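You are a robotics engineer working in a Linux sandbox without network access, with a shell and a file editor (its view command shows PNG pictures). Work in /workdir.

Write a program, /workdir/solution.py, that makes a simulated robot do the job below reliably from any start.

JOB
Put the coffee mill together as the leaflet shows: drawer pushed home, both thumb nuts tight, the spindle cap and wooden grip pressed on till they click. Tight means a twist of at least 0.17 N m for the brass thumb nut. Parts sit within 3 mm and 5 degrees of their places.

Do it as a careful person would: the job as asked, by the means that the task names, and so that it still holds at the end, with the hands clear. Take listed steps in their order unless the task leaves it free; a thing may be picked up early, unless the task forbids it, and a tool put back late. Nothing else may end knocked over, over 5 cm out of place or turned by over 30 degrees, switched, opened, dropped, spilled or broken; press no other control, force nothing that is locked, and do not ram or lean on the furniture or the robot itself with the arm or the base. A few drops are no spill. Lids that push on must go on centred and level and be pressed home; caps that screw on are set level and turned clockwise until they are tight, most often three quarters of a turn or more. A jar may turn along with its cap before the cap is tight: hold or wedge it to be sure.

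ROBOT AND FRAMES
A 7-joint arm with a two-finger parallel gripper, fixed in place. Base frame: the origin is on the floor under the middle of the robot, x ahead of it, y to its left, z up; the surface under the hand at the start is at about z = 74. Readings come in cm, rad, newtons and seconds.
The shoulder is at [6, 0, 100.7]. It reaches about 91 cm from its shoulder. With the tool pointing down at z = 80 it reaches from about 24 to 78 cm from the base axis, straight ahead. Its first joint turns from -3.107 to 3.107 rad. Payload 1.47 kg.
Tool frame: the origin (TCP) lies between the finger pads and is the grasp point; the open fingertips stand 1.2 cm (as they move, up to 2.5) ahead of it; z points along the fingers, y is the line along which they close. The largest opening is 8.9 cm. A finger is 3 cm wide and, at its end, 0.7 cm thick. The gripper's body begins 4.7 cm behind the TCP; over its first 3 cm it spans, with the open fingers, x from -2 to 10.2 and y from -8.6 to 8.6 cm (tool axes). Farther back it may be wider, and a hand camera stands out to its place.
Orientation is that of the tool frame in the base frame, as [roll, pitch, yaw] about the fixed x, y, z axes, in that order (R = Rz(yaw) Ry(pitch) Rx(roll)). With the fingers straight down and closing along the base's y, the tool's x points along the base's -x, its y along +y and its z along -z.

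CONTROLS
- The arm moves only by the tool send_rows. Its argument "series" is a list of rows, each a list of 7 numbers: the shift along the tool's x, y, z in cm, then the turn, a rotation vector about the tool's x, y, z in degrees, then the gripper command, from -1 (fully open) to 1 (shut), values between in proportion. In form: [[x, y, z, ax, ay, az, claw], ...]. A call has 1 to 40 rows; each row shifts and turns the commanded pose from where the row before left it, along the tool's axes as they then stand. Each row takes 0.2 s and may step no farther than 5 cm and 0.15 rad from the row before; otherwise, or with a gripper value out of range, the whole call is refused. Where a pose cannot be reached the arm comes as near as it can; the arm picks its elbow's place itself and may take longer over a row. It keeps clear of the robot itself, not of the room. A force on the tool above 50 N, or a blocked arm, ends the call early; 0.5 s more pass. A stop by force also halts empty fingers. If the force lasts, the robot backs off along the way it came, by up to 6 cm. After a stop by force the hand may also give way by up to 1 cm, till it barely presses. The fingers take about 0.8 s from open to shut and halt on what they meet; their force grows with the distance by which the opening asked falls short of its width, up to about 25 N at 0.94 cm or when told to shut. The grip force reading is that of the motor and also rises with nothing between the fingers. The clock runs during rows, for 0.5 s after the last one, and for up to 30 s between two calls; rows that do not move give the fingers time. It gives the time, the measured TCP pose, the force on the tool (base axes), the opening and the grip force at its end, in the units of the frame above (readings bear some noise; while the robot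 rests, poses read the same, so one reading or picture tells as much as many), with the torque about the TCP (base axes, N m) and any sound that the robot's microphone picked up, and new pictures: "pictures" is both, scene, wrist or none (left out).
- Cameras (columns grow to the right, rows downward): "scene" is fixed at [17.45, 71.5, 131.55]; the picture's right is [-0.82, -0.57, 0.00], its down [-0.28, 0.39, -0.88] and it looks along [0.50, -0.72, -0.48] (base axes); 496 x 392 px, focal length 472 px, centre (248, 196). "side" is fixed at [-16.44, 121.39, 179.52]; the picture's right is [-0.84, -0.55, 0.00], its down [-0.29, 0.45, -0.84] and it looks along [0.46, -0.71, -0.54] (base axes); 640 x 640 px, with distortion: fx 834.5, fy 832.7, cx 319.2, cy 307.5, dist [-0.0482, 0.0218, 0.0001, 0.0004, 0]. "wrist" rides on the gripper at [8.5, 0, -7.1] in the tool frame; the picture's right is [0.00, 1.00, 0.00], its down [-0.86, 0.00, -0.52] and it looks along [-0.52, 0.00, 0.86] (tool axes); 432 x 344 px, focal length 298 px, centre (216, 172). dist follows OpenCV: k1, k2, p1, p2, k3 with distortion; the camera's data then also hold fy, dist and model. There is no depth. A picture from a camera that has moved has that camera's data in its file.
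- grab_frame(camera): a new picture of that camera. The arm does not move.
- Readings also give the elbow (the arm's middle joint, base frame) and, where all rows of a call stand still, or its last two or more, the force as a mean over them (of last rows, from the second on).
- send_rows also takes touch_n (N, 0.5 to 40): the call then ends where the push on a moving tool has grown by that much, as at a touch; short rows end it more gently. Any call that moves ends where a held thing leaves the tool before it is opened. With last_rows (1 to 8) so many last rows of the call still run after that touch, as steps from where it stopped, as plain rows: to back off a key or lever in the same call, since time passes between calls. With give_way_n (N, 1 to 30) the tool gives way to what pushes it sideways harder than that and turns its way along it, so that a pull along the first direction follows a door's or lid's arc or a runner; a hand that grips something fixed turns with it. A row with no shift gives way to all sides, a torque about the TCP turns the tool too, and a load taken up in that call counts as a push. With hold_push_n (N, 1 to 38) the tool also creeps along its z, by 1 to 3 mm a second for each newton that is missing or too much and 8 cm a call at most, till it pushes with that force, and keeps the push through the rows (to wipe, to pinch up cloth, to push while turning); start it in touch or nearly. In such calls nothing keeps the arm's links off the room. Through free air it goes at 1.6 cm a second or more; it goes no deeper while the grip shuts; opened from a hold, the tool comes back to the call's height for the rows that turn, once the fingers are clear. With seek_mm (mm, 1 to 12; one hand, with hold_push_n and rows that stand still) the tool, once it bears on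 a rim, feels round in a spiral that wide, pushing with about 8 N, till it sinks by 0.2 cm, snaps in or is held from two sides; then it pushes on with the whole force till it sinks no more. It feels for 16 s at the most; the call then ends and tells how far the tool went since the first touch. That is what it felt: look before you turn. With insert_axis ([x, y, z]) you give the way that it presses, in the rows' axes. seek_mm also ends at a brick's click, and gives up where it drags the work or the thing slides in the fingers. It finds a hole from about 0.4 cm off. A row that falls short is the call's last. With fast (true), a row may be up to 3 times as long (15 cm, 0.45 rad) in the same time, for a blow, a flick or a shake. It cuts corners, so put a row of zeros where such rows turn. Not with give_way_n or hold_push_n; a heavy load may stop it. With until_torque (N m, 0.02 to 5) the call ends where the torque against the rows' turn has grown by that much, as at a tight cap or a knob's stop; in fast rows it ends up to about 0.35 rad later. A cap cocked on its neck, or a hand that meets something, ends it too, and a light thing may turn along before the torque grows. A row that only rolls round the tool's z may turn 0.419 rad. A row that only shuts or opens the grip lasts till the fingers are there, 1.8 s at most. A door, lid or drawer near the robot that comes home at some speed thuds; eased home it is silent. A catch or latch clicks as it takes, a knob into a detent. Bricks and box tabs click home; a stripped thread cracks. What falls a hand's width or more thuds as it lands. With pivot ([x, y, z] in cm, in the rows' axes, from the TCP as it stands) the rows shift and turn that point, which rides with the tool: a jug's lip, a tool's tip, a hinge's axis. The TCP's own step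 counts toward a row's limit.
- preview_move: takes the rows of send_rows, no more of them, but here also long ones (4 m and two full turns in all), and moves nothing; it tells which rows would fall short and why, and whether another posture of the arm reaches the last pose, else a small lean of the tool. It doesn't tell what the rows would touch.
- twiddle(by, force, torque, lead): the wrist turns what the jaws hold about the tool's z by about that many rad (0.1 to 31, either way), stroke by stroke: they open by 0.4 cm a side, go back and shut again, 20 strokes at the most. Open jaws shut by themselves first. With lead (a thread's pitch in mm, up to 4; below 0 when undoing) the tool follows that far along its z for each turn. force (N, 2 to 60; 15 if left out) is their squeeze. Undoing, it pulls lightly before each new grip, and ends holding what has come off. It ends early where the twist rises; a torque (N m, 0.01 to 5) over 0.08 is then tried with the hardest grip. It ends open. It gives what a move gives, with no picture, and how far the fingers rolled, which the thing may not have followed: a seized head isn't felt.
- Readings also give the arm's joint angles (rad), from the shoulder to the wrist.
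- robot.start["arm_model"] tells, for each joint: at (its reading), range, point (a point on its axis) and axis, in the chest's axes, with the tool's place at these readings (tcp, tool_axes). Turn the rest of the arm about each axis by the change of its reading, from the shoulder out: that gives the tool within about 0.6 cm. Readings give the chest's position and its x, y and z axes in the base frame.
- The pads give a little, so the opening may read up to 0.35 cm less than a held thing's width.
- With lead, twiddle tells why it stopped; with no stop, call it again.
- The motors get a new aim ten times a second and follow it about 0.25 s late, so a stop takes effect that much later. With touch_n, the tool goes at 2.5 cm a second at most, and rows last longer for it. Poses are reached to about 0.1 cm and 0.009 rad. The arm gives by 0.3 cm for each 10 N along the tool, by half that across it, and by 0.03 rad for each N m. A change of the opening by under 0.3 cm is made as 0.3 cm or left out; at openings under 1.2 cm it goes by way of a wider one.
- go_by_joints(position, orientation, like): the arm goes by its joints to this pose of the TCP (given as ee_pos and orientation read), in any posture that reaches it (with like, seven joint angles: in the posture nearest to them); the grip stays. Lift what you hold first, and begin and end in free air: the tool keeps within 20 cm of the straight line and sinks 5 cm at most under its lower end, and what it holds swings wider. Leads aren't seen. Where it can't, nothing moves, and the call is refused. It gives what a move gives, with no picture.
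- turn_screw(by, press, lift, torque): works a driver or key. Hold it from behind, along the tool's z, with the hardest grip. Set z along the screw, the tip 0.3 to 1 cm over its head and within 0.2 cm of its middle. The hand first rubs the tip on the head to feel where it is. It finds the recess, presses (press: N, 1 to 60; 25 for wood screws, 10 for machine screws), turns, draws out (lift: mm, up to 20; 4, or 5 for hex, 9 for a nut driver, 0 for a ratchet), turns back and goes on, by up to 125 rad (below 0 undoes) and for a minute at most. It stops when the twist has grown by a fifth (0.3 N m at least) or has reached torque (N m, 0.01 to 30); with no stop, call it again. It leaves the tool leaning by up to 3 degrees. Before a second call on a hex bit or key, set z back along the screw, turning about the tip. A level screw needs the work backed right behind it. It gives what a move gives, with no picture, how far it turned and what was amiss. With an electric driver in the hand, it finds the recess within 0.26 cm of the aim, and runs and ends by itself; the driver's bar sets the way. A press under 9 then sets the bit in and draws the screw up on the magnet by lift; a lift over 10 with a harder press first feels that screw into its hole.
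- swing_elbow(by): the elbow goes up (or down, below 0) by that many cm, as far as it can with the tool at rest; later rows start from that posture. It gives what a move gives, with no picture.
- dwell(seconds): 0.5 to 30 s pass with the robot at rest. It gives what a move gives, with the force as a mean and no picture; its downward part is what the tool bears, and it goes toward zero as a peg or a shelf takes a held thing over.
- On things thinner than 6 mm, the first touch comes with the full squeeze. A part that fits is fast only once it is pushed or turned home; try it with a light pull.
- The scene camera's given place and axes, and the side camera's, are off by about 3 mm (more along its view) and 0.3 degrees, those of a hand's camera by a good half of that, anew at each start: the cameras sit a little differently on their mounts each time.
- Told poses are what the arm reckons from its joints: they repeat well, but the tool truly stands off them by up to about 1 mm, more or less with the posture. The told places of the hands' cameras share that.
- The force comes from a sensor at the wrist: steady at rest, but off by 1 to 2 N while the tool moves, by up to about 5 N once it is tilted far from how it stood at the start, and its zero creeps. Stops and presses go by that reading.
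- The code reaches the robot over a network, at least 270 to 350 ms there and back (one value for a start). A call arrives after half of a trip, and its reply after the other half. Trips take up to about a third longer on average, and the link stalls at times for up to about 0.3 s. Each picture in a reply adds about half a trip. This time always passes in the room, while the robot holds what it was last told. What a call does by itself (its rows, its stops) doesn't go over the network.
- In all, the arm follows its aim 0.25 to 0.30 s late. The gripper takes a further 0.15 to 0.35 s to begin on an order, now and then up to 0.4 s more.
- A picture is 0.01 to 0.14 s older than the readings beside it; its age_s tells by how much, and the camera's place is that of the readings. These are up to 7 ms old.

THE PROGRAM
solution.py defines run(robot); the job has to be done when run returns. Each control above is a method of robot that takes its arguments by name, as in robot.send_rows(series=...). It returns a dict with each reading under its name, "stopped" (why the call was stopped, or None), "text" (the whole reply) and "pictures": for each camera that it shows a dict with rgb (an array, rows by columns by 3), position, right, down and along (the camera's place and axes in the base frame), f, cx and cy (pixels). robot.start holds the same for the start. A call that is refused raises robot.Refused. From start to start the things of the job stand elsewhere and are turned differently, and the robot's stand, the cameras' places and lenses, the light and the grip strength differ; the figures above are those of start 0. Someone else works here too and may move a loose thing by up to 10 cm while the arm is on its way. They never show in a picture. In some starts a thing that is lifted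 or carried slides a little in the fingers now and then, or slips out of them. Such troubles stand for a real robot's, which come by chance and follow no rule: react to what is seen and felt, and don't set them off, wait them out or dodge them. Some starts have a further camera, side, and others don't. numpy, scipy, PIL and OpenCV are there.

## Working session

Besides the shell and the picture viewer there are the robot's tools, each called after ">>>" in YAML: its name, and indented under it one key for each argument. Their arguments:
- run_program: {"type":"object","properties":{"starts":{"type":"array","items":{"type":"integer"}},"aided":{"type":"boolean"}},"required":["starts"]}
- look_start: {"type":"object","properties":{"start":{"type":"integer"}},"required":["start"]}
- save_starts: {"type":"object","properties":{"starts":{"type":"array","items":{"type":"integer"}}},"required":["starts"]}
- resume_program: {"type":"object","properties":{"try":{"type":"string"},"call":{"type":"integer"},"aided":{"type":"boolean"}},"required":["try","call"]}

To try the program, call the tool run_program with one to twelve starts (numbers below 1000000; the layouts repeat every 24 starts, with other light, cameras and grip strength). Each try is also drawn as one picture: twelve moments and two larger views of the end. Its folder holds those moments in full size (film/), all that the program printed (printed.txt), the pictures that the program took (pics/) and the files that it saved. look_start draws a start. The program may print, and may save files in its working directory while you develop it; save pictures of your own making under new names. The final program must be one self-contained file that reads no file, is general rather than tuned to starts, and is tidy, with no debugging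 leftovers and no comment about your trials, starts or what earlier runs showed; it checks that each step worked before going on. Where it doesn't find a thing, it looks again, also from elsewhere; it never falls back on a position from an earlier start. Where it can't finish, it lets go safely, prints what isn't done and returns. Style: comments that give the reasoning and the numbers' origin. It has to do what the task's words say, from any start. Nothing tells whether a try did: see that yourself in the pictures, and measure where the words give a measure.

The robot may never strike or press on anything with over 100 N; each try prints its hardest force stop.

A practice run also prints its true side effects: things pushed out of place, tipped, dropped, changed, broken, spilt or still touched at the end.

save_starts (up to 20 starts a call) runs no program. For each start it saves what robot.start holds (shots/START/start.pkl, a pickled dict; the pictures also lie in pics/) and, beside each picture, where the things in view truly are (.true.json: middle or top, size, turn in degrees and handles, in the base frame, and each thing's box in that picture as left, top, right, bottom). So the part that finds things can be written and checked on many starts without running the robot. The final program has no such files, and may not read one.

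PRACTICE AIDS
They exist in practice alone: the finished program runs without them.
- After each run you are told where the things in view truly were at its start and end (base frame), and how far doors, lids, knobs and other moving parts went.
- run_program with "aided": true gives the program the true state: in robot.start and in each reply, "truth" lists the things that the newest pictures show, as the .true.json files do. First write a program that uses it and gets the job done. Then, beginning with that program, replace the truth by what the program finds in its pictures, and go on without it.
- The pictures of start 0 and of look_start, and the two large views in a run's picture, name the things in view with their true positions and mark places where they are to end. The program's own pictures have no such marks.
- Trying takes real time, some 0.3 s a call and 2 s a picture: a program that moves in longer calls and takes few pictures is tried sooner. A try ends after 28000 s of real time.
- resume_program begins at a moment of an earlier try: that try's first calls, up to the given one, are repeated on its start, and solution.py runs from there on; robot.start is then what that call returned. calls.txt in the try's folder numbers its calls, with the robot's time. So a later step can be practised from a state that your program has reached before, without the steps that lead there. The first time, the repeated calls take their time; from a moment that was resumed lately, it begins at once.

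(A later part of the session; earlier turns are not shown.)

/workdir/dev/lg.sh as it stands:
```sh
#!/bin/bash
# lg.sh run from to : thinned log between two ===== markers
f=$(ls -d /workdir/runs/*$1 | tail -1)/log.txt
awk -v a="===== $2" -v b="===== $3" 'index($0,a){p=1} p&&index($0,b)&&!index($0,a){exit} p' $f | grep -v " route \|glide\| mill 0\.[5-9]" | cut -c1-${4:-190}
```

```bash
cd /workdir; for s in 144 150 ; do echo "--- $s"; bash dev/lg.sh 034_start$s grip zzz 150 | grep -v "true\| mill " | head -70; done
```

```text
--- 144
2516.0 #1275 ===== grip cpu 92
2525.8 #1281 guide crank [0.23 0.54] [ 0.3   0.28 19.12] [-2.7   4.74 26.3 ]
2532.3 #1285 confirm grip [0.7, 0.2, 0.7] [ 48.76 -47.62  75.32] 89
2532.3 #1285 plan grip 12.5 (1.1, 44, 40)
2541.1 #1290 take grip 0.73 0.71 True [ 0.    0.02 -0.03]
2548.6 #1293 grip 2.76 2.76 [-0.    0.02 -0.03]
2550.7 #1295 gauge grip [0.69, 0.47, 0.47, 0.43, 0.49] [ 0.04 -0.04  0.  ] [ 0.28 -3.34  0.12] 2.76
2555.8 #1297 REFUSED go_by_joints it found no way there; nothing moved
2555.8 #1297 TROUBLE go_by_joints was refused: it found no way there; nothing moved
2555.8 #1297 put_down grip [ 44.   -42.    75.98] 0 0 4.1
2563.0 #1302 gauge grip [0.71, 0.33, 0.59, 0.58, 0.59] [-0.02  0.01 -0.01] [-0.24 -0.49  0.37] 2.76
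2593.8 #1321 guide crank [0.56 0.56] [ 0.32  0.26 19.17] [-1.88  5.25 26.42]
2600.9 #1325 confirm grip [0.56, 0.55, 0.57] [ 43.85 -42.18  76.01] 7
2600.9 #1325 plan grip 0.3 (0.0, 7, 6)
2605.7 #1328 take grip 0.57 0.62 True [ 0.   -0.02 -0.02]
2613.6 #1331 grip 2.76 2.76 [-0.03 -0.07 -0.03]
2615.7 #1333 gauge grip [0.61, 0.46, 0.43, 0.47, 0.49] [-0.    0.01  0.01] [-1.2   2.2   0.03] 2.76
2619.6 #1336 gauge grip [0.48, 0.3, 0.35, 0.33, 0.37] [-0.01 -0.02  0.06] [-0.65 -1.57  0.11] 2.76
2619.6 #1336 guide crank [0.54 0.55] [ 0.31  0.27 19.01] [-1.24  4.52 26.01]
2625.7 #1338 gate 19.75 0 18.95 [-0.3  0.4 -0.1] [-0.1  -0.06]
2635.0 #1343 caught? True -0.01161851078306856 [-0.3  1.3  0. ]
2638.2 #1345 caught? False -0.5133626759778367 [ 0.1 -0.3  0.2]
2642.3 #1348 gauge grip [0.51, 0.32, 0.36, 0.38, 0.39] [-0.   -0.01 -0.  ] [ 0.11 -0.65 -0.01] 2.73
2642.3 #1348 guide crank [0.53 0.52] [ 0.3   0.27 18.96] [-0.98  4.11 27.  ]
2650.6 #1351 gate 19.75 1 19.0 [-0.2  0.6 -0.6] [-0.07 -0.03]
2654.2 #1353 caught? True -0.02285075171116682 [-1.   1.4 -0.9]
2657.4 #1355 caught? False -0.5167042625893764 [ 0.2 -0.4 -0.1]
2674.2 #1362 gate 19.75 1 18.91 [-1.5  3.4 -1.2] [0.   0.05]
2677.8 #1364 caught? True -0.04111969276555854 [-1.   1.7 -0.6]
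2681.0 #1366 caught? False -0.4855753255548951 [ 0.5 -0.4  0. ]
2688.7 #1370 gate 19.75 1 19.15 [-0.2  0.5  0.2] [-0.03 -0.23]
2692.6 #1372 caught? True 0.14851617222591 [-0.7  1.6  0.1]
2695.8 #1374 caught? False -0.4059619250620171 [ 0.4 -1.2  0. ]
2711.3 #1381 gate 19.75 1 19.02 [ 0.1  0.5 -0.4] [-0.13  0.11]
2715.6 #1383 caught? True 0.15821762212372292 [-0.7  0.9 -0.7]
2718.8 #1385 caught? False -0.4248693898785891 [ 0.4 -0.9  0.3]
2739.8 #1394 gate 19.75 1 19.56 [ 0.4 -0.8  2.6] [ 0.18 -0.14]
2741.9 #1395 caught? False 0.3605785997418911 [-0.4  1.5  2.8]
2762.9 #1404 gate 19.75 1 19.51 [0.2 0.2 3. ] [-0.23  0.01]
2765.1 #1405 caught? False 0.2917497905437443 [-0.9  1.5  3.2]
2795.5 #1419 gate 19.75 1 19.38 [0.5 0.1 5.6] [0.15 0.09]
2806.2 #1424 caught? True 0.16761467803558322 [0.1 0.4 3.7]
2811.7 #1427 caught? True -0.029787410993825484 [0.4 0.4 2.3]
2823.1 #1433 stall? 19.43 17.95 [-0.4  0.6  3.2]
2832.8 #1436 stall? 19.42 17.95 [0.1 0.1 3.5]
2847.3 #1440 lowered 19.54 17.95 [ 0.9 -0.7  2.6]
2848.8 #1441    ! send_rows  ['heard: thud'] open 4.29
2858.7 #1448 guide crank [0.25 0.56] [ 0.28  0.31 19.09] [-2.56  4.65 33.83]
2858.7 #1448 examine grip [0.21, 0.2] short 1.39 aside 1.15 askew 4.0
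2867.4 #1452 guide crank [0.58 0.58] [ 0.24  0.35 19.1 ] [-2.48  4.55 33.67]
2867.4 #1452 examine grip [0.18, 0.16] short 1.52 aside 1.15 askew 2.8
2867.4 #1452 TROUBLE the grip is not to be seen in its place
2884.3 #1463 guide crank [0.53 0.53] [ 0.28  0.36 19.14] [-2.8   4.73 33.64]
2897.5 #1471 search grip [ 60.19 -19.07  94.85]
2897.5 #1471 suspects grip [(0.26, array([ 57., -13.,  92.])), (0.24, array([ 58., -11.,  91.])), (0.24, array([ 60., -14.,  91.])), (0.24, array([ 57
2932.5 #1481 search grip [ 60.19 -19.07  94.85]
2932.5 #1481 suspects grip [(0.33, array([ 84., -18.,  75.])), (0.33, array([ 43., -33.,  76.])), (0.24, array([ 75., -23.,  75.])), (0.23, array([ 70
2946.6 #1487 confirm grip [0.07, 0.0, 0.16] [ 84.91 -20.14  77.68] 166
2958.2 #1493 confirm grip [0.04, 0.0, 0.09] [ 41.84 -31.42  76.23] 113
3015.8 #1538 search grip [ 60.19 -19.07  94.85]
3015.8 #1538 suspects grip [(0.56, array([ 41., -20.,  75.])), (0.29, array([65., -3., 75.])), (0.25, array([ 66., -19.,  75.])), (0.22, array([95., 1
3033.1 #1544 confirm grip [0.67, 0.0, 0.68] [ 41.15 -19.7   75.34] 88
3033.1 #1544 plan grip 14.8 (1.1, 28, 56)
3041.3 #1548 take grip 0.71 0.69 True [-0.01  0.01 -0.02]
3049.3 #1552 TROUBLE the fingers met something on their way to the grip
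3073.1 #1567 guide crank [0.58 0.58] [ 0.3   0.35 19.15] [-2.06  5.08 33.51]
3080.9 #1572 confirm grip [0.62, 0.0, 0.61] [ 41.12 -19.67  75.31] 85
3080.9 #1572 plan grip 12.5 (1.3, 41, 42)
3089.8 #1577 take grip 0.65 0.86 True [ 0.02 -0.03  0.01]
3097.8 #1580 grip 2.76 2.76 [-0.01 -0.05 -0.01]
--- 150
2306.6 #1169 ===== grip cpu 125
2316.8 #1175 guide crank [0.28 0.55] [ 0.42 -0.19 19.14] [0.29 5.08 6.31]
2322.9 #1179 confirm grip [0.61, 0.0, 0.62] [ 46.68 -56.34  75.26] 75
2322.9 #1179 plan grip 10.4 (1.8, 46, 26)
2333.4 #1184 take grip 0.65 0.6 True [-0.02  0.01 -0.04]
2341.2 #1187 grip 2.79 2.76 [-0.06 -0.01 -0.01]
2343.4 #1189 gauge grip [0.65, 0.52, 0.4, 0.38, 0.38] [ 0.06 -0.09  0.01] [ 0.87 -1.32 -0.55] 2.79
2352.7 #1194 gauge grip [0.62, 0.39, 0.49, 0.49, 0.5] [-0.    0.   -0.02] [-0.67 -0.58  0.23] 2.79
2352.7 #1194 guide crank [0.57 0.57] [ 0.52 -0.32 18.98] [0.02 4.5  6.84]
2360.3 #1197 gate 19.75 0 19.09 [ 0.5  0.  -0.2] [-0.02  0.01]
2364.4 #1199 caught? False 0.3384822942332502 [-0.4  4.7  0.1]
2369.3 #1202 gauge grip [0.63, 0.3, 0.5, 0.49, 0.51] [-0.01  0.01  0.01] [-0.41  0.67  0.04] 2.79
2369.3 #1202 guide crank [0.54 0.53] [ 0.5  -0.36 18.85] [1.42 3.82 5.73]
2375.2 #1204 gate 19.75 1 19.02 [ 0.5  0.1 -0.2] [-0.1  -0.06]
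2377.3 #1205 caught? False 0.29945323746044566 [ 0.7  3.4 -0.2]
2384.8 #1209 gate 19.75 1 18.96 [ 0.7  0.  -0.4] [0.   0.08]
2390.8 #1212 caught? False 0.32087276028700207 [ 0.   4.3 -0.5]
2408.3 #1220 gate 19.75 1 19.61 [ 0.8 -0.8  0.9] [-0.01 -0.23]
2410.4 #1221 caught? False 0.5643291442907566 [ 0.9  0.3 -0.3]
2427.5 #1229 gate 19.75 1 19.67 [ 1.1 -0.9  0.9] [-0.06  0.09]
2429.6 #1230 caught? False 0.5631201322127846 [ 0.9  0.2 -0.4]
2436.8 #1234 gate 19.75 1 19.01 [ 0.9 -0.2 -0.2] [ 0.12 -0.03]
2440.8 #1236 caught? True 0.19886596378664123 [ 0.7  1.7 -0.3]
2444.3 #1238 caught? False -0.35686905870912194 [ 1.1 -3.4  0.3]
2455.3 #1244 gate 19.75 1 19.12 [ 0.5 -0.1 -0.3] [-0.18 -0.14]
2457.4 #1245 caught? False 0.40481622534118306 [ 0.6  2.5 -1. ]
2465.1 #1249 gate 19.75 1 19.08 [ 0.6  0.1 -0.4] [ 0.16 -0.01]
2469.3 #1251 caught? True 0.15115660776072395 [0.2 1.4 0.1]
2472.6 #1253 caught? False -0.3997855694976605 [ 1.1 -2.7 -0.2]
2476.7 #1256 gauge grip [0.64, 0.35, 0.5, 0.51, 0.52] [ 0.   -0.    0.01] [-0.34  0.69  0.15] 2.79
2476.7 #1256 guide crank [0.52 0.53] [ 0.52 -0.25 18.93] [2.19 4.19 3.8 ]
2482.8 #1258 gate 19.75 1 19.1 [ 0.8 -0.1 -0.3] [0.01 0.24]
2489.2 #1261 caught? True 0.24893405199372703 [0.8 0.7 0. ]
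2492.7 #1263 caught? False -0.3628472210005824 [ 1.1 -3.2 -0.3]
2510.7 #1271 gate 19.75 1 19.59 [ 0.9 -0.6  0.7] [-0.03 -0.29]
2512.8 #1272 caught? False 0.5599066685103368 [0.8 0.2 0. ]
2524.3 #1278 gate 19.75 1 19.33 [ 1.2 -2.   5.6] [-0.1   0.24]
2527.4 #1279 caught? False 0.4798042884292962 [ 0.3  2.7 -0.6]
2546.1 #1287 gate 19.75 1 19.6 [ 1.4 -0.7  1. ] [ 0.23 -0.32]
2548.2 #1288 caught? False 0.49924850938762944 [ 0.9  0.  -0.1]
2568.9 #1298 gate 19.75 1 19.61 [ 1.  -0.1  0.5] [-0.27 -0.22]
2571.1 #1299 caught? False 0.5408863290939976 [ 1.1  0.1 -0.4]
2580.7 #1304 gate 19.75 1 19.3 [ 0.9  0.2 -0.3] [0.24 0.24]
2584.5 #1306 caught? True 0.11288335567167934 [ 0.8  0.8 -0.4]
2587.8 #1308 caught? False -0.5003378794593458 [ 1.  -1.7 -0.4]
2605.4 #1316 gate 19.75 1 19.63 [ 0.7 -0.4  0.3] [-0.36  0.09]
2607.5 #1317 caught? False 0.5536364136097729 [ 0.9 -0.1 -0.3]
2611.2 #1320 gauge grip [0.48, 0.39, 0.47, 0.48, 0.51] [-0.01  0.   -0.08] [-0.27  1.73 -0.35] 2.79
2611.2 #1320 guide crank [0.54 0.53] [ 0.5  -0.32 19.05] [7.3  5.04 4.73]
2626.0 #1325 gate 19.75 1 19.25 [ 1.  -2.2  5.4] [0.38 0.04]
2628.1 #1326 caught? False 0.3001166301875369 [0.2 1.9 4. ]
2632.2 #1328 TROUBLE the grip does not go into its place
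2632.2 #1328 put_down grip [ 40.   -28.    75.98] 0 0 2.0
2636.0 #1331 gauge grip [0.67, 0.41, 0.53, 0.52, 0.55] [-0.   -0.    0.07] [-0.03  4.06 -0.11] 2.79
2667.3 #1351 guide crank [0.42 0.55] [ 0.39  0.08 19.17] [-1.05  5.45  6.07]
2675.7 #1356 confirm grip [0.57, 0.56, 0.57] [ 40.16 -28.12  76.04] 2
2675.7 #1356 plan grip 0.3 (0.0, 2, 6)
2681.1 #1359 take grip 0.57 0.54 True [0.   0.01 0.  ]
2688.7 #1362 grip 2.75 2.76 [ 0.02  0.   -0.01]
2690.8 #1364 gauge grip [0.57, 0.44, 0.45, 0.47, 0.46] [ 0.03 -0.   -0.03] [-0.09 -1.1  -0.09] 2.75
2696.5 #1368 gauge grip [0.58, 0.41, 0.43, 0.44, 0.46] [ 0.  0. -0.] [-1.8  -0.11  0.05] 2.75
2696.5 #1368 guide crank [0.57 0.58] [ 0.36  0.09 19.16] [-0.08  5.4   6.09]
2702.5 #1370 gate 19.75 0 19.08 [ 0.4  0.6 -0.4] [-0.07  0.05]
2712.7 #1375 caught? True 0.1744574201297774 [ 0.2  0.9 -0.3]
2716.2 #1377 caught? False -0.4331134342151678 [ 1.  -1.5 -0.5]
2720.3 #1380 gauge grip [0.51, 0.38, 0.33, 0.39, 0.37] [-0.01 -0.01  0.05] [ 0.41 -1.22  0.36] 2.75
2720.3 #1380 guide crank [0.6 0.6] [ 0.32  0.08 19.11] [-1.17  4.24  5.54]
2726.2 #1382 gate 19.75 1 19.13 [ 0.5  0.5 -0.5] [-0.   -0.07]
2730.3 #1384 caught? True 0.17299593150661746 [ 0.2  2.  -0.2]
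2733.6 #1386 caught? False -0.3366674666320237 [ 0.9 -2.  -0.5]
```

```bash
cd /workdir; for s in 144 145 146 150 153 154 156 157 158 161 162 163; do echo "--- $s (layout $((s%24)))"; awk '/===== cap/{exit} {print}' runs/034_start$s/log.txt | grep "TROUB\|REFUSED\|   ! " | cut -c1-170; grep "===== cap" runs/034_start$s/log.txt; done
```

```text
--- 144 (layout 0)
1072.6 #547    ! send_rows stopped in row 7: the torque grew by the amount asked; the commanded pose is now the measu [] open 2.37
1080.4 #552    ! send_rows stopped in row 3: the torque grew by the amount asked; the commanded pose is now the measu [] open 2.37
1260.9 #633    ! send_rows stopped in row 7: the torque grew by the amount asked; the commanded pose is now the measu [] open 2.37
1284.2 #643    ! send_rows stopped in row 2: the torque grew by the amount asked; the commanded pose is now the measu [] open 2.37
1291.3 #648    ! send_rows stopped in row 2: the torque grew by the amount asked; the commanded pose is now the measu [] open 2.37
1610.2 #814 ===== cap cpu 80
--- 145 (layout 1)
1103.7 #609 TROUBLE the bush is 0.2 cm short of its seat
1389.0 #743    ! send_rows stopped in row 7: the torque grew by the amount asked; the commanded pose is now the measu [] open 2.35
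1580.5 #831    ! send_rows stopped in row 6: the torque grew by the amount asked; the commanded pose is now the measu [] open 2.35
1618.0 #846    ! send_rows stopped in row 2: the torque grew by the amount asked; the commanded pose is now the measu [] open 2.35
1625.0 #851    ! send_rows stopped in row 3: the torque grew by the amount asked; the commanded pose is now the measu [] open 2.35
1696.3 #891 TROUBLE the lid is 0.3 cm short of its seat
1754.6 #926 TROUBLE the lid is 0.3 cm short of its seat
2061.4 #1094 ===== cap cpu 130
--- 146 (layout 2)
 157.8 #95 REFUSED go_by_joints it found no way there; nothing moved
 157.8 #95 TROUBLE go_by_joints was refused: it found no way there; nothing moved
 328.5 #180    ! send_rows stopped in row 7: the force on the tool passed its limit at 50 N (the readings are from af [] open 4.16
 330.3 #181    ! send_rows stopped in row 5: the force on the tool passed its limit at 50 N (the readings are from af [] open 4.16
 338.4 #184    ! send_rows stopped in row 7: the force on the tool passed its limit at 50 N (the readings are from af [] open 4.16
 345.6 #185    ! send_rows stopped in row 30: the force on the tool passed its limit at 50 N (the readings are from a [] open 4.16
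 348.6 #187    ! send_rows stopped in row 4: the force on the tool passed its limit at 50 N (the readings are from af [] open 4.16
 351.4 #189    ! send_rows stopped in row 1: the force on the tool passed its limit at 50 N (the readings are from af [] open 5.68
1095.7 #574 TROUBLE the bush does not go into its place
1399.0 #726 TROUBLE the bush does not go into its place
1761.7 #908    ! send_rows stopped in row 6: the torque grew by the amount asked; the commanded pose is now the measu [] open 2.37
1769.8 #913    ! send_rows stopped in row 3: the torque grew by the amount asked; the commanded pose is now the measu [] open 2.37
1952.0 #997    ! send_rows stopped in row 6: the torque grew by the amount asked; the commanded pose is now the measu [] open 2.37
1959.8 #1002    ! send_rows stopped in row 3: the torque grew by the amount asked; the commanded pose is now the measu [] open 2.37
2207.5 #1135 TROUBLE the lid is not in line with its place
2436.7 #1263 ===== cap cpu 85
--- 150 (layout 6)
 170.7 #97 REFUSED go_by_joints it found no way there; nothing moved
 170.7 #97 TROUBLE go_by_joints was refused: it found no way there; nothing moved
 173.4 #98 REFUSED go_by_joints it found no way there; nothing moved
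 236.8 #126 REFUSED go_by_joints it found no way there; nothing moved
 236.8 #126 TROUBLE go_by_joints was refused: it found no way there; nothing moved
 238.6 #127 REFUSED go_by_joints it found no way there; nothing moved
 297.1 #155 REFUSED go_by_joints it found no way there; nothing moved
 297.1 #155 TROUBLE go_by_joints was refused: it found no way there; nothing moved
 299.1 #156 REFUSED go_by_joints it found no way there; nothing moved
 360.5 #182    ! send_rows stopped in row 6: the held thing left the tool; the commanded pose is now the measured one [] open 0.0
 361.6 #183 TROUBLE the drawer slipped out of the fingers
 440.2 #217 REFUSED go_by_joints it found no way there; nothing moved
 440.2 #217 TROUBLE go_by_joints was refused: it found no way there; nothing moved
 443.4 #218 REFUSED go_by_joints it found no way there; nothing moved
 689.4 #341 TROUBLE the spindle is 0.2 cm short of its seat
1161.9 #578 TROUBLE the bridge has slid too far in the fingers
1232.7 #618 TROUBLE the bridge has slid too far in the fingers
1289.3 #650    ! go_by_joints the held thing left the tool; the commanded pose is now the measured one [] open 0.0
1290.4 #651 TROUBLE the bridge slipped out of the fingers
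1629.6 #824    ! send_rows stopped in row 6: the torque grew by the amount asked; the commanded pose is now the measu [] open 2.36
1637.2 #829    ! send_rows stopped in row 2: the torque grew by the amount asked; the commanded pose is now the measu [] open 2.36
1812.3 #911    ! send_rows stopped in row 7: the torque grew by the amount asked; the commanded pose is now the measu [] open 2.36
1820.1 #916    ! send_rows stopped in row 2: the torque grew by the amount asked; the commanded pose is now the measu [] open 2.36
2155.1 #1093 ===== cap cpu 122
--- 153 (layout 9)
1009.1 #551    ! send_rows stopped in row 6: the torque grew by the amount asked; the commanded pose is now the measu [] open 2.37
1016.4 #556    ! send_rows stopped in row 2: the torque grew by the amount asked; the commanded pose is now the measu [] open 2.37
1191.5 #639    ! send_rows stopped in row 6: the torque grew by the amount asked; the commanded pose is now the measu [] open 2.37
1199.0 #644    ! send_rows stopped in row 3: the torque grew by the amount asked; the commanded pose is now the measu [] open 2.37
1488.2 #808 ===== cap cpu 77
--- 154 (layout 10)
 328.9 #179    ! send_rows stopped in row 6: the held thing left the tool; the commanded pose is now the measured one [] open 2.16
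 330.1 #180 TROUBLE the burr slipped out of the fingers
1116.8 #587    ! send_rows stopped in row 6: the torque grew by the amount asked; the commanded pose is now the measu [] open 2.35
1124.8 #592    ! send_rows stopped in row 3: the torque grew by the amount asked; the commanded pose is now the measu [] open 2.35
1295.3 #675    ! send_rows stopped in row 6: the torque grew by the amount asked; the commanded pose is now the measu [] open 2.35
1303.2 #680    ! send_rows stopped in row 3: the torque grew by the amount asked; the commanded pose is now the measu [] open 2.35
1610.9 #845 ===== cap cpu 84
--- 156 (layout 12)
 282.6 #147 TROUBLE the drawer does not go into its opening
 285.9 #149    ! go_by_joints  ['heard: thud'] open 0.24
 286.8 #150    ! go_by_joints the held thing left the tool; the commanded pose is now the measured one [] open 0.0
 287.9 #151 TROUBLE the drawer slipped out of the fingers
 460.6 #229    ! send_rows stopped in row 3: the force on the tool passed its limit at 50 N (the readings are from af [] open 4.16
 463.0 #230    ! send_rows stopped in row 3: the force on the tool passed its limit at 50 N (the readings are from af [] open 4.16
 464.5 #231    ! send_rows stopped in row 1: the force on the tool passed its limit at 50 N (the readings are from af [] open 4.16
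 781.2 #403 TROUBLE the hopper is no longer where it was seen
1204.9 #612    ! send_rows stopped in row 6: the torque grew by the amount asked; the commanded pose is now the measu [] open 2.36
1212.6 #617    ! send_rows stopped in row 2: the torque grew by the amount asked; the commanded pose is now the measu [] open 2.36
1390.1 #700    ! send_rows stopped in row 7: the torque grew by the amount asked; the commanded pose is now the measu [] open 2.36
1397.8 #705    ! send_rows stopped in row 3: the torque grew by the amount asked; the commanded pose is now the measu [] open 2.36
1716.5 #876 ===== cap cpu 116
--- 157 (layout 13)
1090.5 #585    ! send_rows stopped in row 6: the torque grew by the amount asked; the commanded pose is now the measu [] open 2.36
1098.2 #590    ! send_rows stopped in row 2: the torque grew by the amount asked; the commanded pose is now the measu [] open 2.36
1276.3 #674    ! send_rows stopped in row 7: the torque grew by the amount asked; the commanded pose is now the measu [] open 2.36
1284.0 #679    ! send_rows stopped in row 2: the torque grew by the amount asked; the commanded pose is now the measu [] open 2.36
1382.5 #734 TROUBLE the fingers closed to 0.0 cm on the lid, not to 1.4
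1644.9 #871 ===== cap cpu 82
--- 158 (layout 14)
 350.3 #207 TROUBLE the fingers closed to 0.0 cm on the burr, not to 4.2
 413.8 #241    ! go_by_joints the held thing left the tool; the commanded pose is now the measured one ['heard: thud'] open 1.49
 414.9 #242 TROUBLE the burr slipped out of the fingers
 800.4 #440    ! send_rows stopped in row 6: the held thing left the tool; the commanded pose is now the measured one [] open 0.0
 801.5 #441 TROUBLE the pillar slipped out of the fingers
1244.3 #669    ! send_rows stopped in row 7: the torque grew by the amount asked; the commanded pose is now the measu [] open 2.35
1252.0 #674    ! send_rows stopped in row 3: the torque grew by the amount asked; the commanded pose is now the measu [] open 2.35
1421.7 #755    ! send_rows stopped in row 6: the torque grew by the amount asked; the commanded pose is now the measu [] open 2.35
1429.8 #760    ! send_rows stopped in row 3: the torque grew by the amount asked; the commanded pose is now the measu [] open 2.4
1735.3 #929 ===== cap cpu 107
--- 161 (layout 17)
1063.6 #585    ! send_rows stopped in row 7: the torque grew by the amount asked; the commanded pose is now the measu [] open 2.38
1070.8 #590    ! send_rows stopped in row 2: the torque grew by the amount asked; the commanded pose is now the measu [] open 2.38
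1245.4 #675    ! send_rows stopped in row 6: the torque grew by the amount asked; the commanded pose is now the measu [] open 2.38
1252.6 #680    ! send_rows stopped in row 2: the torque grew by the amount asked; the commanded pose is now the measu [] open 2.38
1561.3 #849 ===== cap cpu 77
--- 162 (layout 18)
1002.3 #541    ! send_rows stopped in row 6: the torque grew by the amount asked; the commanded pose is now the measu [] open 2.36
1010.0 #546    ! send_rows stopped in row 3: the torque grew by the amount asked; the commanded pose is now the measu [] open 2.36
1186.5 #628    ! send_rows stopped in row 8: the torque grew by the amount asked; the commanded pose is now the measu [] open 2.36
1223.9 #643    ! send_rows stopped in row 2: the torque grew by the amount asked; the commanded pose is now the measu [] open 2.36
1230.6 #648    ! send_rows stopped in row 2: the torque grew by the amount asked; the commanded pose is now the measu [] open 2.36
1268.3 #669 TROUBLE the fingers closed to 0.0 cm on the lid, not to 1.4
1505.7 #792    ! send_rows  ['out of reach, approached as far as the arm can: row 2 (row 2: the arm is stretched; short by 2.0 cm and 0.0 rad)'] open 2.88
1529.2 #806 TROUBLE the lid is not to be seen in its place
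1899.7 #979 ===== cap cpu 163
--- 163 (layout 19)
 937.2 #496    ! send_rows stopped in row 7: the torque grew by the amount asked; the commanded pose is now the measu [] open 2.37
 945.1 #501    ! send_rows stopped in row 3: the torque grew by the amount asked; the commanded pose is now the measu [] open 2.37
1121.4 #583    ! send_rows stopped in row 6: the torque grew by the amount asked; the commanded pose is now the measu [] open 2.41
1128.9 #588    ! send_rows stopped in row 3: the torque grew by the amount asked; the commanded pose is now the measu [] open 2.37
1443.0 #758 ===== cap cpu 73
```

```bash
cd /workdir; for s in 144 145 146 150 153 154 156 157 158 161 162 163; do echo "--- $s (layout $((s%24)))"; awk '/===== cap/{p=1} p{print}' runs/034_start$s/log.txt | grep "REFUSED\|   ! \|fingers met" | cut -c1-170; done
```

```text
--- 144 (layout 0)
2505.3 #1268    ! send_rows  ['heard: snap'] open 0.0
2555.8 #1297 REFUSED go_by_joints it found no way there; nothing moved
2848.8 #1441    ! send_rows  ['heard: thud'] open 4.29
3049.3 #1552 TROUBLE the fingers met something on their way to the grip
3799.2 #1926    ! send_rows  ['heard: thud'] open 4.29
4145.4 #2095    ! send_rows  ['heard: thud'] open 4.29
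4722.7 #2391    ! send_rows  ['heard: snap, pop'] open 0.0
4738.9 #2397    ! send_rows  ['heard: snap'] open 0.0
--- 145 (layout 1)
5123.5 #2662    ! send_rows  ['heard: snap'] open 0.0
7211.9 #3732    ! send_rows  ['heard: snap'] open 0.0
--- 146 (layout 2)
--- 150 (layout 6)
2296.1 #1162    ! send_rows  ['heard: snap'] open 0.0
3197.9 #1610    ! send_rows  ['heard: snap'] open 0.0
--- 153 (layout 9)
5005.1 #2639    ! send_rows  ['heard: snap'] open 0.0
5250.1 #2765    ! send_rows  ['heard: thud'] open 4.28
--- 154 (layout 10)
2332.2 #1213    ! send_rows stopped in row 6: the held thing left the tool; the commanded pose is now the measured one [] open 0.0
2360.1 #1231 REFUSED go_by_joints it found no way there; nothing moved
3332.2 #1749    ! send_rows  ['heard: snap'] open 0.0
5381.3 #2791 REFUSED go_by_joints it found no way there; nothing moved
6565.6 #3389    ! send_rows  ['heard: thud'] open 4.24
--- 156 (layout 12)
--- 157 (layout 13)
2814.7 #1475    ! send_rows  ['heard: snap'] open 0.0
2861.0 #1502 REFUSED go_by_joints it found no way there; nothing moved
--- 158 (layout 14)
4367.7 #2270    ! go_by_joints the held thing left the tool; the commanded pose is now the measured one [] open 0.0
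--- 161 (layout 17)
2374.1 #1277    ! send_rows  ['heard: snap'] open 0.0
3456.5 #1830    ! send_rows  ['heard: thud'] open 4.25
3857.3 #2016    ! send_rows  ['heard: thud'] open 4.29
3978.1 #2077 TROUBLE the fingers met something on their way to the grip
4292.1 #2230    ! send_rows  ['heard: thud'] open 4.21
4840.1 #2533    ! send_rows stopped in row 7: the force on the tool changed by as much as was asked; the commanded pos ['heard: snap'] open 0.0
--- 162 (layout 18)
4561.8 #2348    ! send_rows  ['heard: snap'] open 0.0
4856.0 #2491    ! send_rows  ['heard: snap'] open 0.0
--- 163 (layout 19)
```

```bash
cd /workdir; grep -n "#9[0-9] " runs/034_start146/log.txt | cut -c1-200; echo; grep -n "#9[4-9] \|#12[3-8] \|#21[4-9] " runs/034_start150/log.txt | cut -c1-200; echo;  grep -n "#129[4-9] " runs/034_start144/log.txt | cut -c1-200; head -3 runs/034_start146/calls.txt; sed -n 93,98p runs/034_start146/calls.txt | cut -c1-400
```

```text
65: 148.6 #90 take drawer 0.75 0.65 True [-0.01 -0.01  0.02]
66: 148.6 #90       true mill drawer [69.8, -43.3, 77.2] tilt 0 yaw 98.0 mine-true [-0.14 -0.11 -0.03] tilt 0.3
67: 152.0 #91    glide 10 miss [-0.   -0.1   0.09] [-0.14 -0.28 -0.13] after jump [0.03 0.05 0.02]
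68: 154.1 #92    glide 6 miss [ 0.05 -0.05 -0.02] [-0.08 -0.28 -0.23]
69: 155.8 #93 grip 0.99 0.99 [-0.04  0.07 -0.01]
70: 157.8 #94    glide 6 miss [ 0.03 -0.01  0.08] [-0.21 -0.28 -0.13]
71: 157.8 #95 gauge drawer [0.61, 0.36, 0.36, 0.31, 0.46] [-0.09 -0.01 -0.02] [0.46 0.88 0.32] 0.99
72: 157.8 #95       true mill drawer [69.6, -43.4, 80.2] tilt 0 yaw 99.0 mine-true [ 0.02 -0.02 -0.02] tilt 0.2
73: 157.8 #95 route [36.77 -9.   83.92] 3
74: 157.8 #95 REFUSED go_by_joints it found no way there; nothing moved
75: 157.8 #95 TROUBLE go_by_joints was refused: it found no way there; nothing moved
76: 157.8 #95 put_down drawer [ 38.   -48.    76.38] 0 0 2.2
77: 157.8 #95 route [ 32.63 -48.04  83.84] 3

71: 165.1 #94 grip 1.01 0.99 [ 0.1  -0.02 -0.05]
72: 167.2 #95    glide 6 miss [-0.04  0.1  -0.04] [-0.26  0.13  0.43]
73: 167.2 #96 gauge drawer [0.61, 0.13, 0.14, 0.53, 0.49] [-0.02 -0.02  0.  ] [ 0.12  0.06 -0.06] 1.01
74: 167.2 #96       true mill drawer [68.1, -60.1, 79.9] tilt 4 yaw 130.0 mine-true [-0.05  0.24  0.  ] tilt 4.4
75: 167.2 #96 route [ 37.05 -19.6   84.44] 4
76: 170.7 #97 REFUSED go_by_joints it found no way there; nothing moved
77: 170.7 #97 TROUBLE go_by_joints was refused: it found no way there; nothing moved
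78: 170.7 #97 put_down drawer [ 38.   -48.    76.38] 0 0 4.4
79: 170.7 #97 route [ 33.33 -46.94  84.35] 3
80: 173.4 #98 REFUSED go_by_joints it found no way there; nothing moved
96: 231.9 #123 grip 1.01 0.99 [ 0.03 -0.    0.04]
97: 234.1 #124    glide 6 miss [ 0.06 -0.02 -0.04] [-0.11  0.32  0.16]
98: 234.1 #125 gauge drawer [0.48, 0.07, 0.28, 0.54, 0.36] [0.04 0.04 0.34] [-1.01  4.17 -0.65] 1.01
99: 234.1 #125       true mill drawer [67.7, -60.2, 80.0] tilt 4 yaw 130.0 mine-true [0.01 0.38 0.23] tilt 7.4
100: 234.1 #125 route [ 37.13 -19.57  83.98] 4
101: 236.8 #126 REFUSED go_by_joints it found no way there; nothing moved
102: 236.8 #126 TROUBLE go_by_joints was refused: it found no way there; nothing moved
103: 236.8 #126 put_down drawer [ 38.   -48.    76.38] 0 0 5.2
104: 236.8 #126 route [ 33.41 -46.92  83.9 ] 3
105: 238.6 #127 REFUSED go_by_joints it found no way there; nothing moved
168: 434.7 #214 grip 1.01 0.99 [ 0.06 -0.05  0.04]
169: 436.9 #215    glide 6 miss [-0.07 -0.08  0.  ] [-0.37  0.25  0.07]
170: 436.9 #216 gauge drawer [0.68, 0.32, 0.32, 0.53, 0.56] [0.01 0.   0.  ] [-0.81 -0.31 -0.62] 1.01
171: 436.9 #216       true mill drawer [68.2, -60.4, 79.9] tilt 4 yaw 128.0 mine-true [ 0.09  0.26 -0.04] tilt 4.3
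172: 436.9 #216 route [ 37.21 -21.62  83.88] 4
173: 440.2 #217 REFUSED go_by_joints it found no way there; nothing moved
174: 440.2 #217 TROUBLE go_by_joints was refused: it found no way there; nothing moved
175: 440.2 #217 put_down drawer [ 38.   -48.    76.38] 0 0 4.3
176: 440.2 #217 route [ 32.35 -48.64  83.79] 2
177: 443.4 #218 REFUSED go_by_joints it found no way there; nothing moved

1292:2550.7 #1294    glide 6 miss [-0.04 -0.01 -0.02] [0.09 0.03 0.31]
1293:2550.7 #1295 gauge grip [0.69, 0.47, 0.47, 0.43, 0.49] [ 0.04 -0.04  0.  ] [ 0.28 -3.34  0.12] 2.76
1294:2550.7 #1295 route [ 59.99 -17.45  99.07] 2
1295:2555.8 #1297 REFUSED go_by_joints it found no way there; nothing moved
1296:2555.8 #1297 TROUBLE go_by_joints was refused: it found no way there; nothing moved
1297:2555.8 #1297 put_down grip [ 44.   -42.    75.98] 0 0 4.1
1298:2555.8 #1297 route [ 43.09 -43.57  81.63] 2
1 1.0 s go_by_joints
2 3.5 s go_by_joints
3 6.0 s go_by_joints
93 155.8 s send_rows
94 157.8 s send_rows
95 158.2 s grab_frame
96 161.0 s go_by_joints
97 163.7 s go_by_joints
98 166.2 s go_by_joints
```

```bash
cd /workdir; cat src/f_plan.py
```

```text
# ---------------------------------------------------------------- keeping clear

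WALL = 98.0                     # the wall behind the table, less a centimetre


@lru_cache(maxsize=64)
def hand_balls(opening):
    """Balls (x, y, z, radius) that fill the hand, in the tool's frame; the sizes are
    the task's, and for the links and the camera's bracket those seen in pictures."""
    tip, half, balls = finger_reach(opening), opening / 2, []
    for side in (1, -1):
        balls += [(x, side * (half + y), tip - 0.1, 0.1) for x in (-1.4, 0, 1.4) for y in (0.1, 0.6)]
        balls += [(x, side * (half + r), tip - back, r) for back, r in ((0.35, 0.35), (1, 0.38), (1.7, 0.42), (2.5, 0.48), (3.3, 0.55))
                  for x in np.linspace(r - 1.5, 1.5 - r, 4)]
        balls += [(x, side * (half + out), tip - back, r) for back, out, r in ((4.6, 1.15, 1.15), (6.1, 1.9, 1.3), (7.7, 2.9, 1.4))
                  for x in (-0.4, 0.4)]
    balls += [(x, y, -5.6, 1.0) for x in (-1.4, 0, 1.4) for y in np.linspace(-4.2, 4.2, 7)]
    balls += [(0, y, -8.3, 2.9) for y in (-2.4, 0, 2.4)] + [(0, 0, z, 4.2) for z in (-13, -18, -23)]
    balls += [(-4.7, y, -10.2, 2.0) for y in (-1.2, 1.2)] + [(9, 0, -7, 2.1), (6.8, 0, -8.8, 1.6), (4.5, 0, -10.5, 1.6)]
    return np.array(balls)


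def posed(poses, balls):
    """Balls carried by each of many poses."""
    centres = balls[:, :3] @ np.swapaxes(poses[..., :3, :3], -1, -2) + poses[..., None, :3, 3]
    return np.concatenate([centres, np.broadcast_to(balls[:, 3:], (*centres.shape[:-1], 1))], -1)


def dots(points):
    return np.c_[points, np.zeros(len(points))]


def forearm_balls(pivots):
    """Balls round the forearm and the wrist, for rows of the joints' pivots."""
    shares = np.linspace(0.2, 1, 5)[:, None]
    centres = pivots[:, None, 3] * (1 - shares) + pivots[:, None, 5] * shares
    return np.concatenate([centres, np.full((*centres.shape[:-1], 1), 6.5)], -1)


def clearance(balls, things, room=True, limit=3.0):
    """The smallest gap, up to a limit, between each row of balls and the things, the table and the wall."""
    flat = balls.reshape(-1, 4)
    centres, radii = flat[:, :3], flat[:, 3]
    gaps = np.full(len(flat), limit)
    if room:
        gaps = np.minimum(gaps, np.minimum(centres[:, 2] - TABLE, WALL - centres[:, 0]) - radii)
    low, high = (centres - radii[:, None]).min(0) - limit, (centres + radii[:, None]).max(0) + limit
    for thing in things:
        middle, half = thing.middle, np.abs(thing.pose[:3, :3]) @ (thing.shape.bounds[1] - thing.shape.middle)
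        if (middle - half > high).any() or (middle + half < low).any():
            continue
        near = np.nonzero(centres[:, 2] - radii < middle[2] + half[2] + limit)[0]
        near = near[(np.abs(centres[near, :2] - middle[:2]) - half[:2]).max(1) < radii[near] + limit]
        for solid in thing.shape.solids if len(near) else ():
            own = carry(solid.back @ inverse(thing.pose), centres[near])
            close = np.maximum(solid.bounds[0] - own, own - solid.bounds[1]).max(1) < radii[near] + gaps[near]
            if close.any():
                gaps[near[close]] = np.minimum(gaps[near[close]], solid.distance(own[close]) - radii[near[close]])
    return gaps.reshape(balls.shape[:-1]).min(-1)


def raised(poses, vector):
    return shift(*vector) @ poses


def backed(poses, distance):
    return poses @ shift(z=-distance)


# ---------------------------------------------------------------- grasps

class Pinch:
    """A line on a part that can lie between the pads, which then close along `across` to `width`."""

    def __init__(self, width, foot, top, across=Y, cost=0.0):
        self.width, self.across, self.cost = width, unit(across), cost
        self.foot, self.top = (end * Z if np.isscalar(end) else np.array(end, float) for end in (foot, top))


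class Grasp:
    """The tool's pose in a part's frame, and the fingers' opening on it and beside it."""

    def __init__(self, tool, width, opening, cost=0.0):
        self.tool, self.width, self.opening, self.cost = tool, width, opening, cost


HOVER = 6.0                     # the fingers come in and go out straight over this distance


def ways_in(tools):
    return np.stack([backed(tools, way) for way in (0, 0.8, 2, 3.6, HOVER)], -3)


@lru_cache(maxsize=None)
def grasps_on(shape, pinches):
    """The ways to lay the pads on a shape's pinches: from all round, more or less deep,
    in the pads' middle or off it.  The more of the line they cover, the surer they hold."""
    grasps, alone = [], [Thing(shape, np.eye(4))]
    for pinch in pinches:
        span, along = length(pinch.top - pinch.foot), unit(pinch.top - pinch.foot)
        line, reach = np.linspace(pinch.foot, pinch.top, 21), finger_reach(pinch.width)
        frame = shift(*line[10])
        frame[:3, :3] = np.transpose([np.cross(along, pinch.across), pinch.across, -along])
        depths = np.r_[span / 2 - 0.1, np.arange(min(0.35, span / 2) - span / 2, span / 2 + 1.3, 0.2 + span / 10)]
        ways = np.array(list(itertools.product(depths, (0, -0.85, 0.85))) + [(0.3, -1.18), (0.3, 1.18)])
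        tools = np.array([frame @ turn(Y, pitch) for pitch in range(-180, 180, 15)])[:, None] @ np.array(
            [shift(aside, 0, depth - reach) for depth, aside in ways])
        x, _, z, _ = np.moveaxis(posed(inverse(tools), dots(line)), -1, 0)
        inside = np.minimum(1.45 - np.abs(x), np.minimum(reach - z, z - reach + 3.8))
        covered, deepest = span * np.mean(inside > 0.02, -1), inside.max(-1)
        costs = (pinch.cost + 3 * (1 - np.minimum(covered / min(span, 2.6), 1))
                 + 2 * np.maximum(0, 1 - deepest) + np.interp(np.abs(ways[:, 1]), (0, 0.85, 1.18), (0, 0.4, 4)))
        # Seen end-on, a part hides the pin that it has to find, and its own lean doesn't show.
        slant = angle_between(tools[..., :3, :3] @ (-8.5, 0, 7.1 + reach), Z)
        costs += 4 * np.maximum(0, 1 - np.minimum(slant, 180 - slant) / 35)
        holds = (covered > min(0.45, 0.6 * span)) & (deepest > 0.28)
        for room, cramped in ((1.5, 0), (0.8, 1.5)):
            gaps = clearance(posed(ways_in(tools[holds]), hand_balls(pinch.width + room)), alone, False, 0.3).min(1)
            grasps += [Grasp(tool, pinch.width, pinch.width + room, cost + cramped)
                       for tool, cost, gap in zip(tools[holds], costs[holds], gaps) if gap > 0.22]
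    return grasps


class Planner:
    """Chooses how the hand takes and sets down a part, and its way between poses, among known things."""

    def __init__(self, arm, things):
        self.arm, self.things = arm, things

    def awkwardness(self, tools):
        """A cost for hand poses: leaning is bad, and so is a wrist turned far from its middle.  The arm's
        kinematics keep the point 25 cm behind the TCP between 21 and 72 cm from the shoulder."""
        lean = angle_between(tools[..., :3, 2], -Z)
        outward = (tools[..., :3, 3] - self.arm.shoulder) * [1, 1, 0]
        level = (tools[..., :3, 0] + tools[..., :3, 2] * tools[..., 2:3, 0]) * [1, 1, 0]
        stretch = length(tools[..., :3, 3] - 25 * tools[..., :3, 2] - self.arm.shoulder)
        return np.where((lean < 95) & (stretch > 21) & (stretch < 72),
                        (lean / 22) ** 2 + (angle_between(level, outward) / 130) ** 2, np.inf)

    def crowding(self, poses, opening):
        """A cost for the smallest gap round the hand along each row of poses."""
        gaps = clearance(posed(poses, hand_balls(opening)), self.things, limit=1.5).min(1)
        return np.where(gaps > 0.06, 0.35 / np.maximum(gaps, 0.06) - 0.35 / 1.5, np.inf)

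    def stretching(self, poses):
        """A cost for the arm's posture along each row of poses."""
        joints, reached = self.arm.solve(poses)
        reached &= clearance(forearm_balls(self.arm.forward(joints)[1]), self.things, limit=1.1) > 1
        joints = joints.reshape(len(poses), -1, 7)
        # Straight rows would flip the wrist where its middle joint passes through zero.
        smooth = (np.ptp(joints, axis=1).max(1) < 1.0) & (np.abs(joints[..., 5]).min(1) > 0.22)
        cost = np.maximum(0, 0.9 - joints[..., 3].min(1)) + np.maximum(0, np.abs(joints[..., 6]).max(1) - 2.7)
        return np.where(reached.reshape(len(poses), -1).all(1) & smooth, 6 * cost, np.inf)

    def cheapest(self, grasp, tools, costs, way, most=np.inf):
        """Of some places where the fingers could take or leave a part, the best: its cost and its number.
        The open hand comes or goes along its axis, and the closed one along `way`."""
        numbers = np.nonzero(costs < most)[0]
        if len(numbers):
            numbers = numbers[np.argsort(rough := costs[numbers] + self.crowding(tools[numbers, None], grasp.opening))]
            numbers = numbers[:min(6, np.sum(rough < most))]
        if not len(numbers):
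            return np.inf, None
        coming = ways_in(tools[numbers])
        going = np.stack([raised(tools[numbers], share * way) for share in (0, 0.15, 0.4, 0.7, 1)], 1)
        costs = costs[numbers] + np.maximum(self.crowding(coming, grasp.opening), self.crowding(going, grasp.width))
        left = costs < most
        if left.any():
            costs[left] += self.stretching(np.stack([coming[left, 0], coming[left, -1], going[left, -1]], 1))
        return costs.min(), numbers[costs.argmin()]

    def carrying(self, part, lift, goals, extra, entry, best=24.0):
        """The cheapest grasp that takes a part and brings it to one of the goals: the grasp, the part's
        pose as the grasp takes it, and the goal.  None if all cost more than leaning by 60 degrees."""
        starts, grasps = part.alike(part.pose), grasps_on(part.shape, part.pinches)

        def leaning(poses, grasp):
            tools = poses @ grasp.tool
            corner = tools[:, 2, 3] + finger_reach(grasp.width) * tools[:, 2, 2] - 1.5 * np.abs(tools[:, 2, 0])
            return np.where(corner > TABLE + 0.05, self.awkwardness(tools), np.inf)

        takes = np.array([leaning(starts, grasp) for grasp in grasps])
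        grasps, takes = list(itertools.compress(grasps, able := takes.min(1) < best)), takes[able]
        puts = np.reshape([1.5 * leaning(goals, grasp) + extra for grasp in grasps], (-1, len(goals)))
        bounds = [grasp.cost for grasp in grasps] + takes.min(1) + puts.min(1)
        choice = None
        for number in np.argsort(bounds):
            grasp, most = grasps[number], best - 0.15 - 0.02 * best     # a small gain isn't worth the search
            if bounds[number] >= most:
                break
            put, goal = self.cheapest(grasp, goals @ grasp.tool, puts[number], entry, most - grasp.cost - takes[number].min())
            take, start = self.cheapest(grasp, starts @ grasp.tool, takes[number], lift, most - grasp.cost - put)
            if grasp.cost + take + put < best:
                best, choice = grasp.cost + take + put, (grasp, starts[start], goals[goal])
        self.cost = best  #D
        return choice

    def gaps_along(self, joints, balls):
        tools, pivots, _ = self.arm.forward(joints)
        return tools, np.minimum(clearance(posed(tools, balls), self.things), clearance(forearm_balls(pivots), self.things))

    def route(self, goal, balls):
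        """Joint angles to go through to a pose, straight in the joints from one to the next:
        directly, or over poses above the start and the end.  None if there is no such way."""
        heights = (3, 7, 12, 18, 25)
        ends = []
        for pose, joints in ((self.arm.pose, self.arm.joints), (goal, self.arm.solve(goal)[0][0])):
            inward = unit((self.arm.shoulder - pose[:3, 3]) * [1, 1, 0])
            solved, reached = self.arm.solve([raised(pose, height * (Z + pull * inward)) for height in heights for pull in (0, 0.5, 1.2)])
            ends.append([(0, joints)] + [(height + 2, options[able.argmax()]) for height, options, able
                                         in zip(heights, solved.reshape(-1, 3, 7), reached.reshape(-1, 3)) if able.any()])
        rims, rim_gaps = self.gaps_along([end[0][1] for end in ends], balls)

        @lru_cache(maxsize=None)
        def along(*pair):
            a, b = (ends[side][number][1] for side, number in pair)
            return self.gaps_along(np.linspace(a, b, 2 + int(np.abs(b - a) @ (45, 45, 20, 35, 15, 20, 7))), balls)

        def free(care, *pair):
            # The arm cuts corners, so a way keeps 2 cm clear, except right above an end that is itself tighter.
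            tools, gaps = along(*pair)
            need = np.min([min(gap, 0.7 * care * gap) - 0.05 + 0.3 * care * length(tools[:, :2, 3] - rim[:2, 3])
                           for rim, gap in zip(rims, rim_gaps)], 0)
            return (gaps > np.minimum(need, 2.0 * care)).all()

        def ladder(care, side, top):
            """Straight in the joints is bowed in the room, so a way up may have to call at lower poses."""
            for rung in range(top):
                if free(care, (side, rung), (side, top)) and (below := ladder(care, side, rung)):
                    return below + [ends[side][top][1]]
            return [] if top else [ends[side][0][1]]

        pairs = sorted(itertools.product(*(range(len(end)) for end in ends)),
                       key=lambda pair: ends[0][pair[0]][0] + ends[1][pair[1]][0])
        for care, (i, j) in itertools.product((1, 0.3), pairs):
            if (up := ladder(care, 0, i)) and (down := ladder(care, 1, j)) and free(care, (0, i), (1, j)):
                return up[1:] + down[::-1]
        return None
```

```bash
cd /workdir; cat dev/replay.py; ls runs/034_start146/show | head -20; cat dev/build.sh
```

```text
import sys,glob,pickle; sys.path.insert(0,'/workdir/dev'); sys.path.insert(0,'/workdir/tmp')
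import sol; from sol import *
import geo; from geo import tile
class FakeRobot:
    class Refused(Exception): pass
def rundir(r):
    return sorted(glob.glob(f'/workdir/runs/*{r}'))[-1]
def view(d,n,lens):
    v=pickle.load(open(f'{d}/views/{n:04d}.pkl','rb'))
    w=View(dict(rgb=cv2.imdecode(v['png'],1),position=v['told'][:3,3],right=v['told'][:3,0],down=v['told'][:3,1],along=v['told'][:3,2],f=v['f'],cx=v['centre'][0]+.5,cy=v['centre'][1]+.5),lens,v['opening'])
    w.number=n; w.truth=v['truth']; return w
def load(r,n):
    "job as it stood at show/n (or 'step05'), its views, the shown poses"
    d=rundir(r); f=f'{d}/{n}.pkl' if isinstance(n,str) else sorted(glob.glob(f'{d}/show/{n:04d}_*.pkl'))[-1]; s=pickle.load(open(f,'rb'))
    R=FakeRobot(); R.start=dict(geo.start(0)); R.start.update(s['model']); j=Job(R); sol._load(j,s); j.arm.pose=j.arm.aim; j.arm.joints=j.arm.solve(j.arm.pose)[0][0]; j.dir=d
    V=[view(d,k,j.lens) for k in s.get('views',[])]
    if V: j.arm.opening=V[-1].opening
    j.part=lambda name:[p for p in j.parts if p.name==name]
    return j,V,s.get('things')
def draw(views,things,others=(),held=False,k=2):
    return [cv2.resize(sol._draw(v,things,list(others),held),None,fx=k/2,fy=k/2,interpolation=cv2.INTER_CUBIC) for v in views]
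sol._log=sys.stdout; sol.SHOW=lambda *a,**k:None
import resource,atexit; atexit.register(lambda:print('peak MB',resource.getrusage(0).ru_maxrss//1024))
0056_mill.jpg
0056_mill.pkl
0064_drag.jpg
0064_drag.pkl
0066_drag.jpg
0066_drag.pkl
0068_drag.jpg
0068_drag.pkl
0070_drag.jpg
0070_drag.pkl
0072_drag.jpg
0072_drag.pkl
0074_drag.jpg
0074_drag.pkl
0087_confirm_drawer.jpg
0087_confirm_drawer.pkl
0090_take_drawer.jpg
0090_take_drawer.pkl
0095_gauge_drawer.jpg
0095_gauge_drawer.pkl
#!/bin/bash
# build.sh [dev|final] -> solution.py ; always also dev/sol.py (with the dev wrapper)
cd /workdir; cat src/[a-z]_*.py dev/wrap.py > dev/sol.py
if [ "$1" = dev ]; then cp dev/sol.py solution.py; elif [ "$1" = final ]; then cat src/[a-z]_*.py | grep -v '#D$' > solution.py; fi
python -m py_compile dev/sol.py solution.py; python -m pyflakes dev/sol.py 2>/dev/null
```

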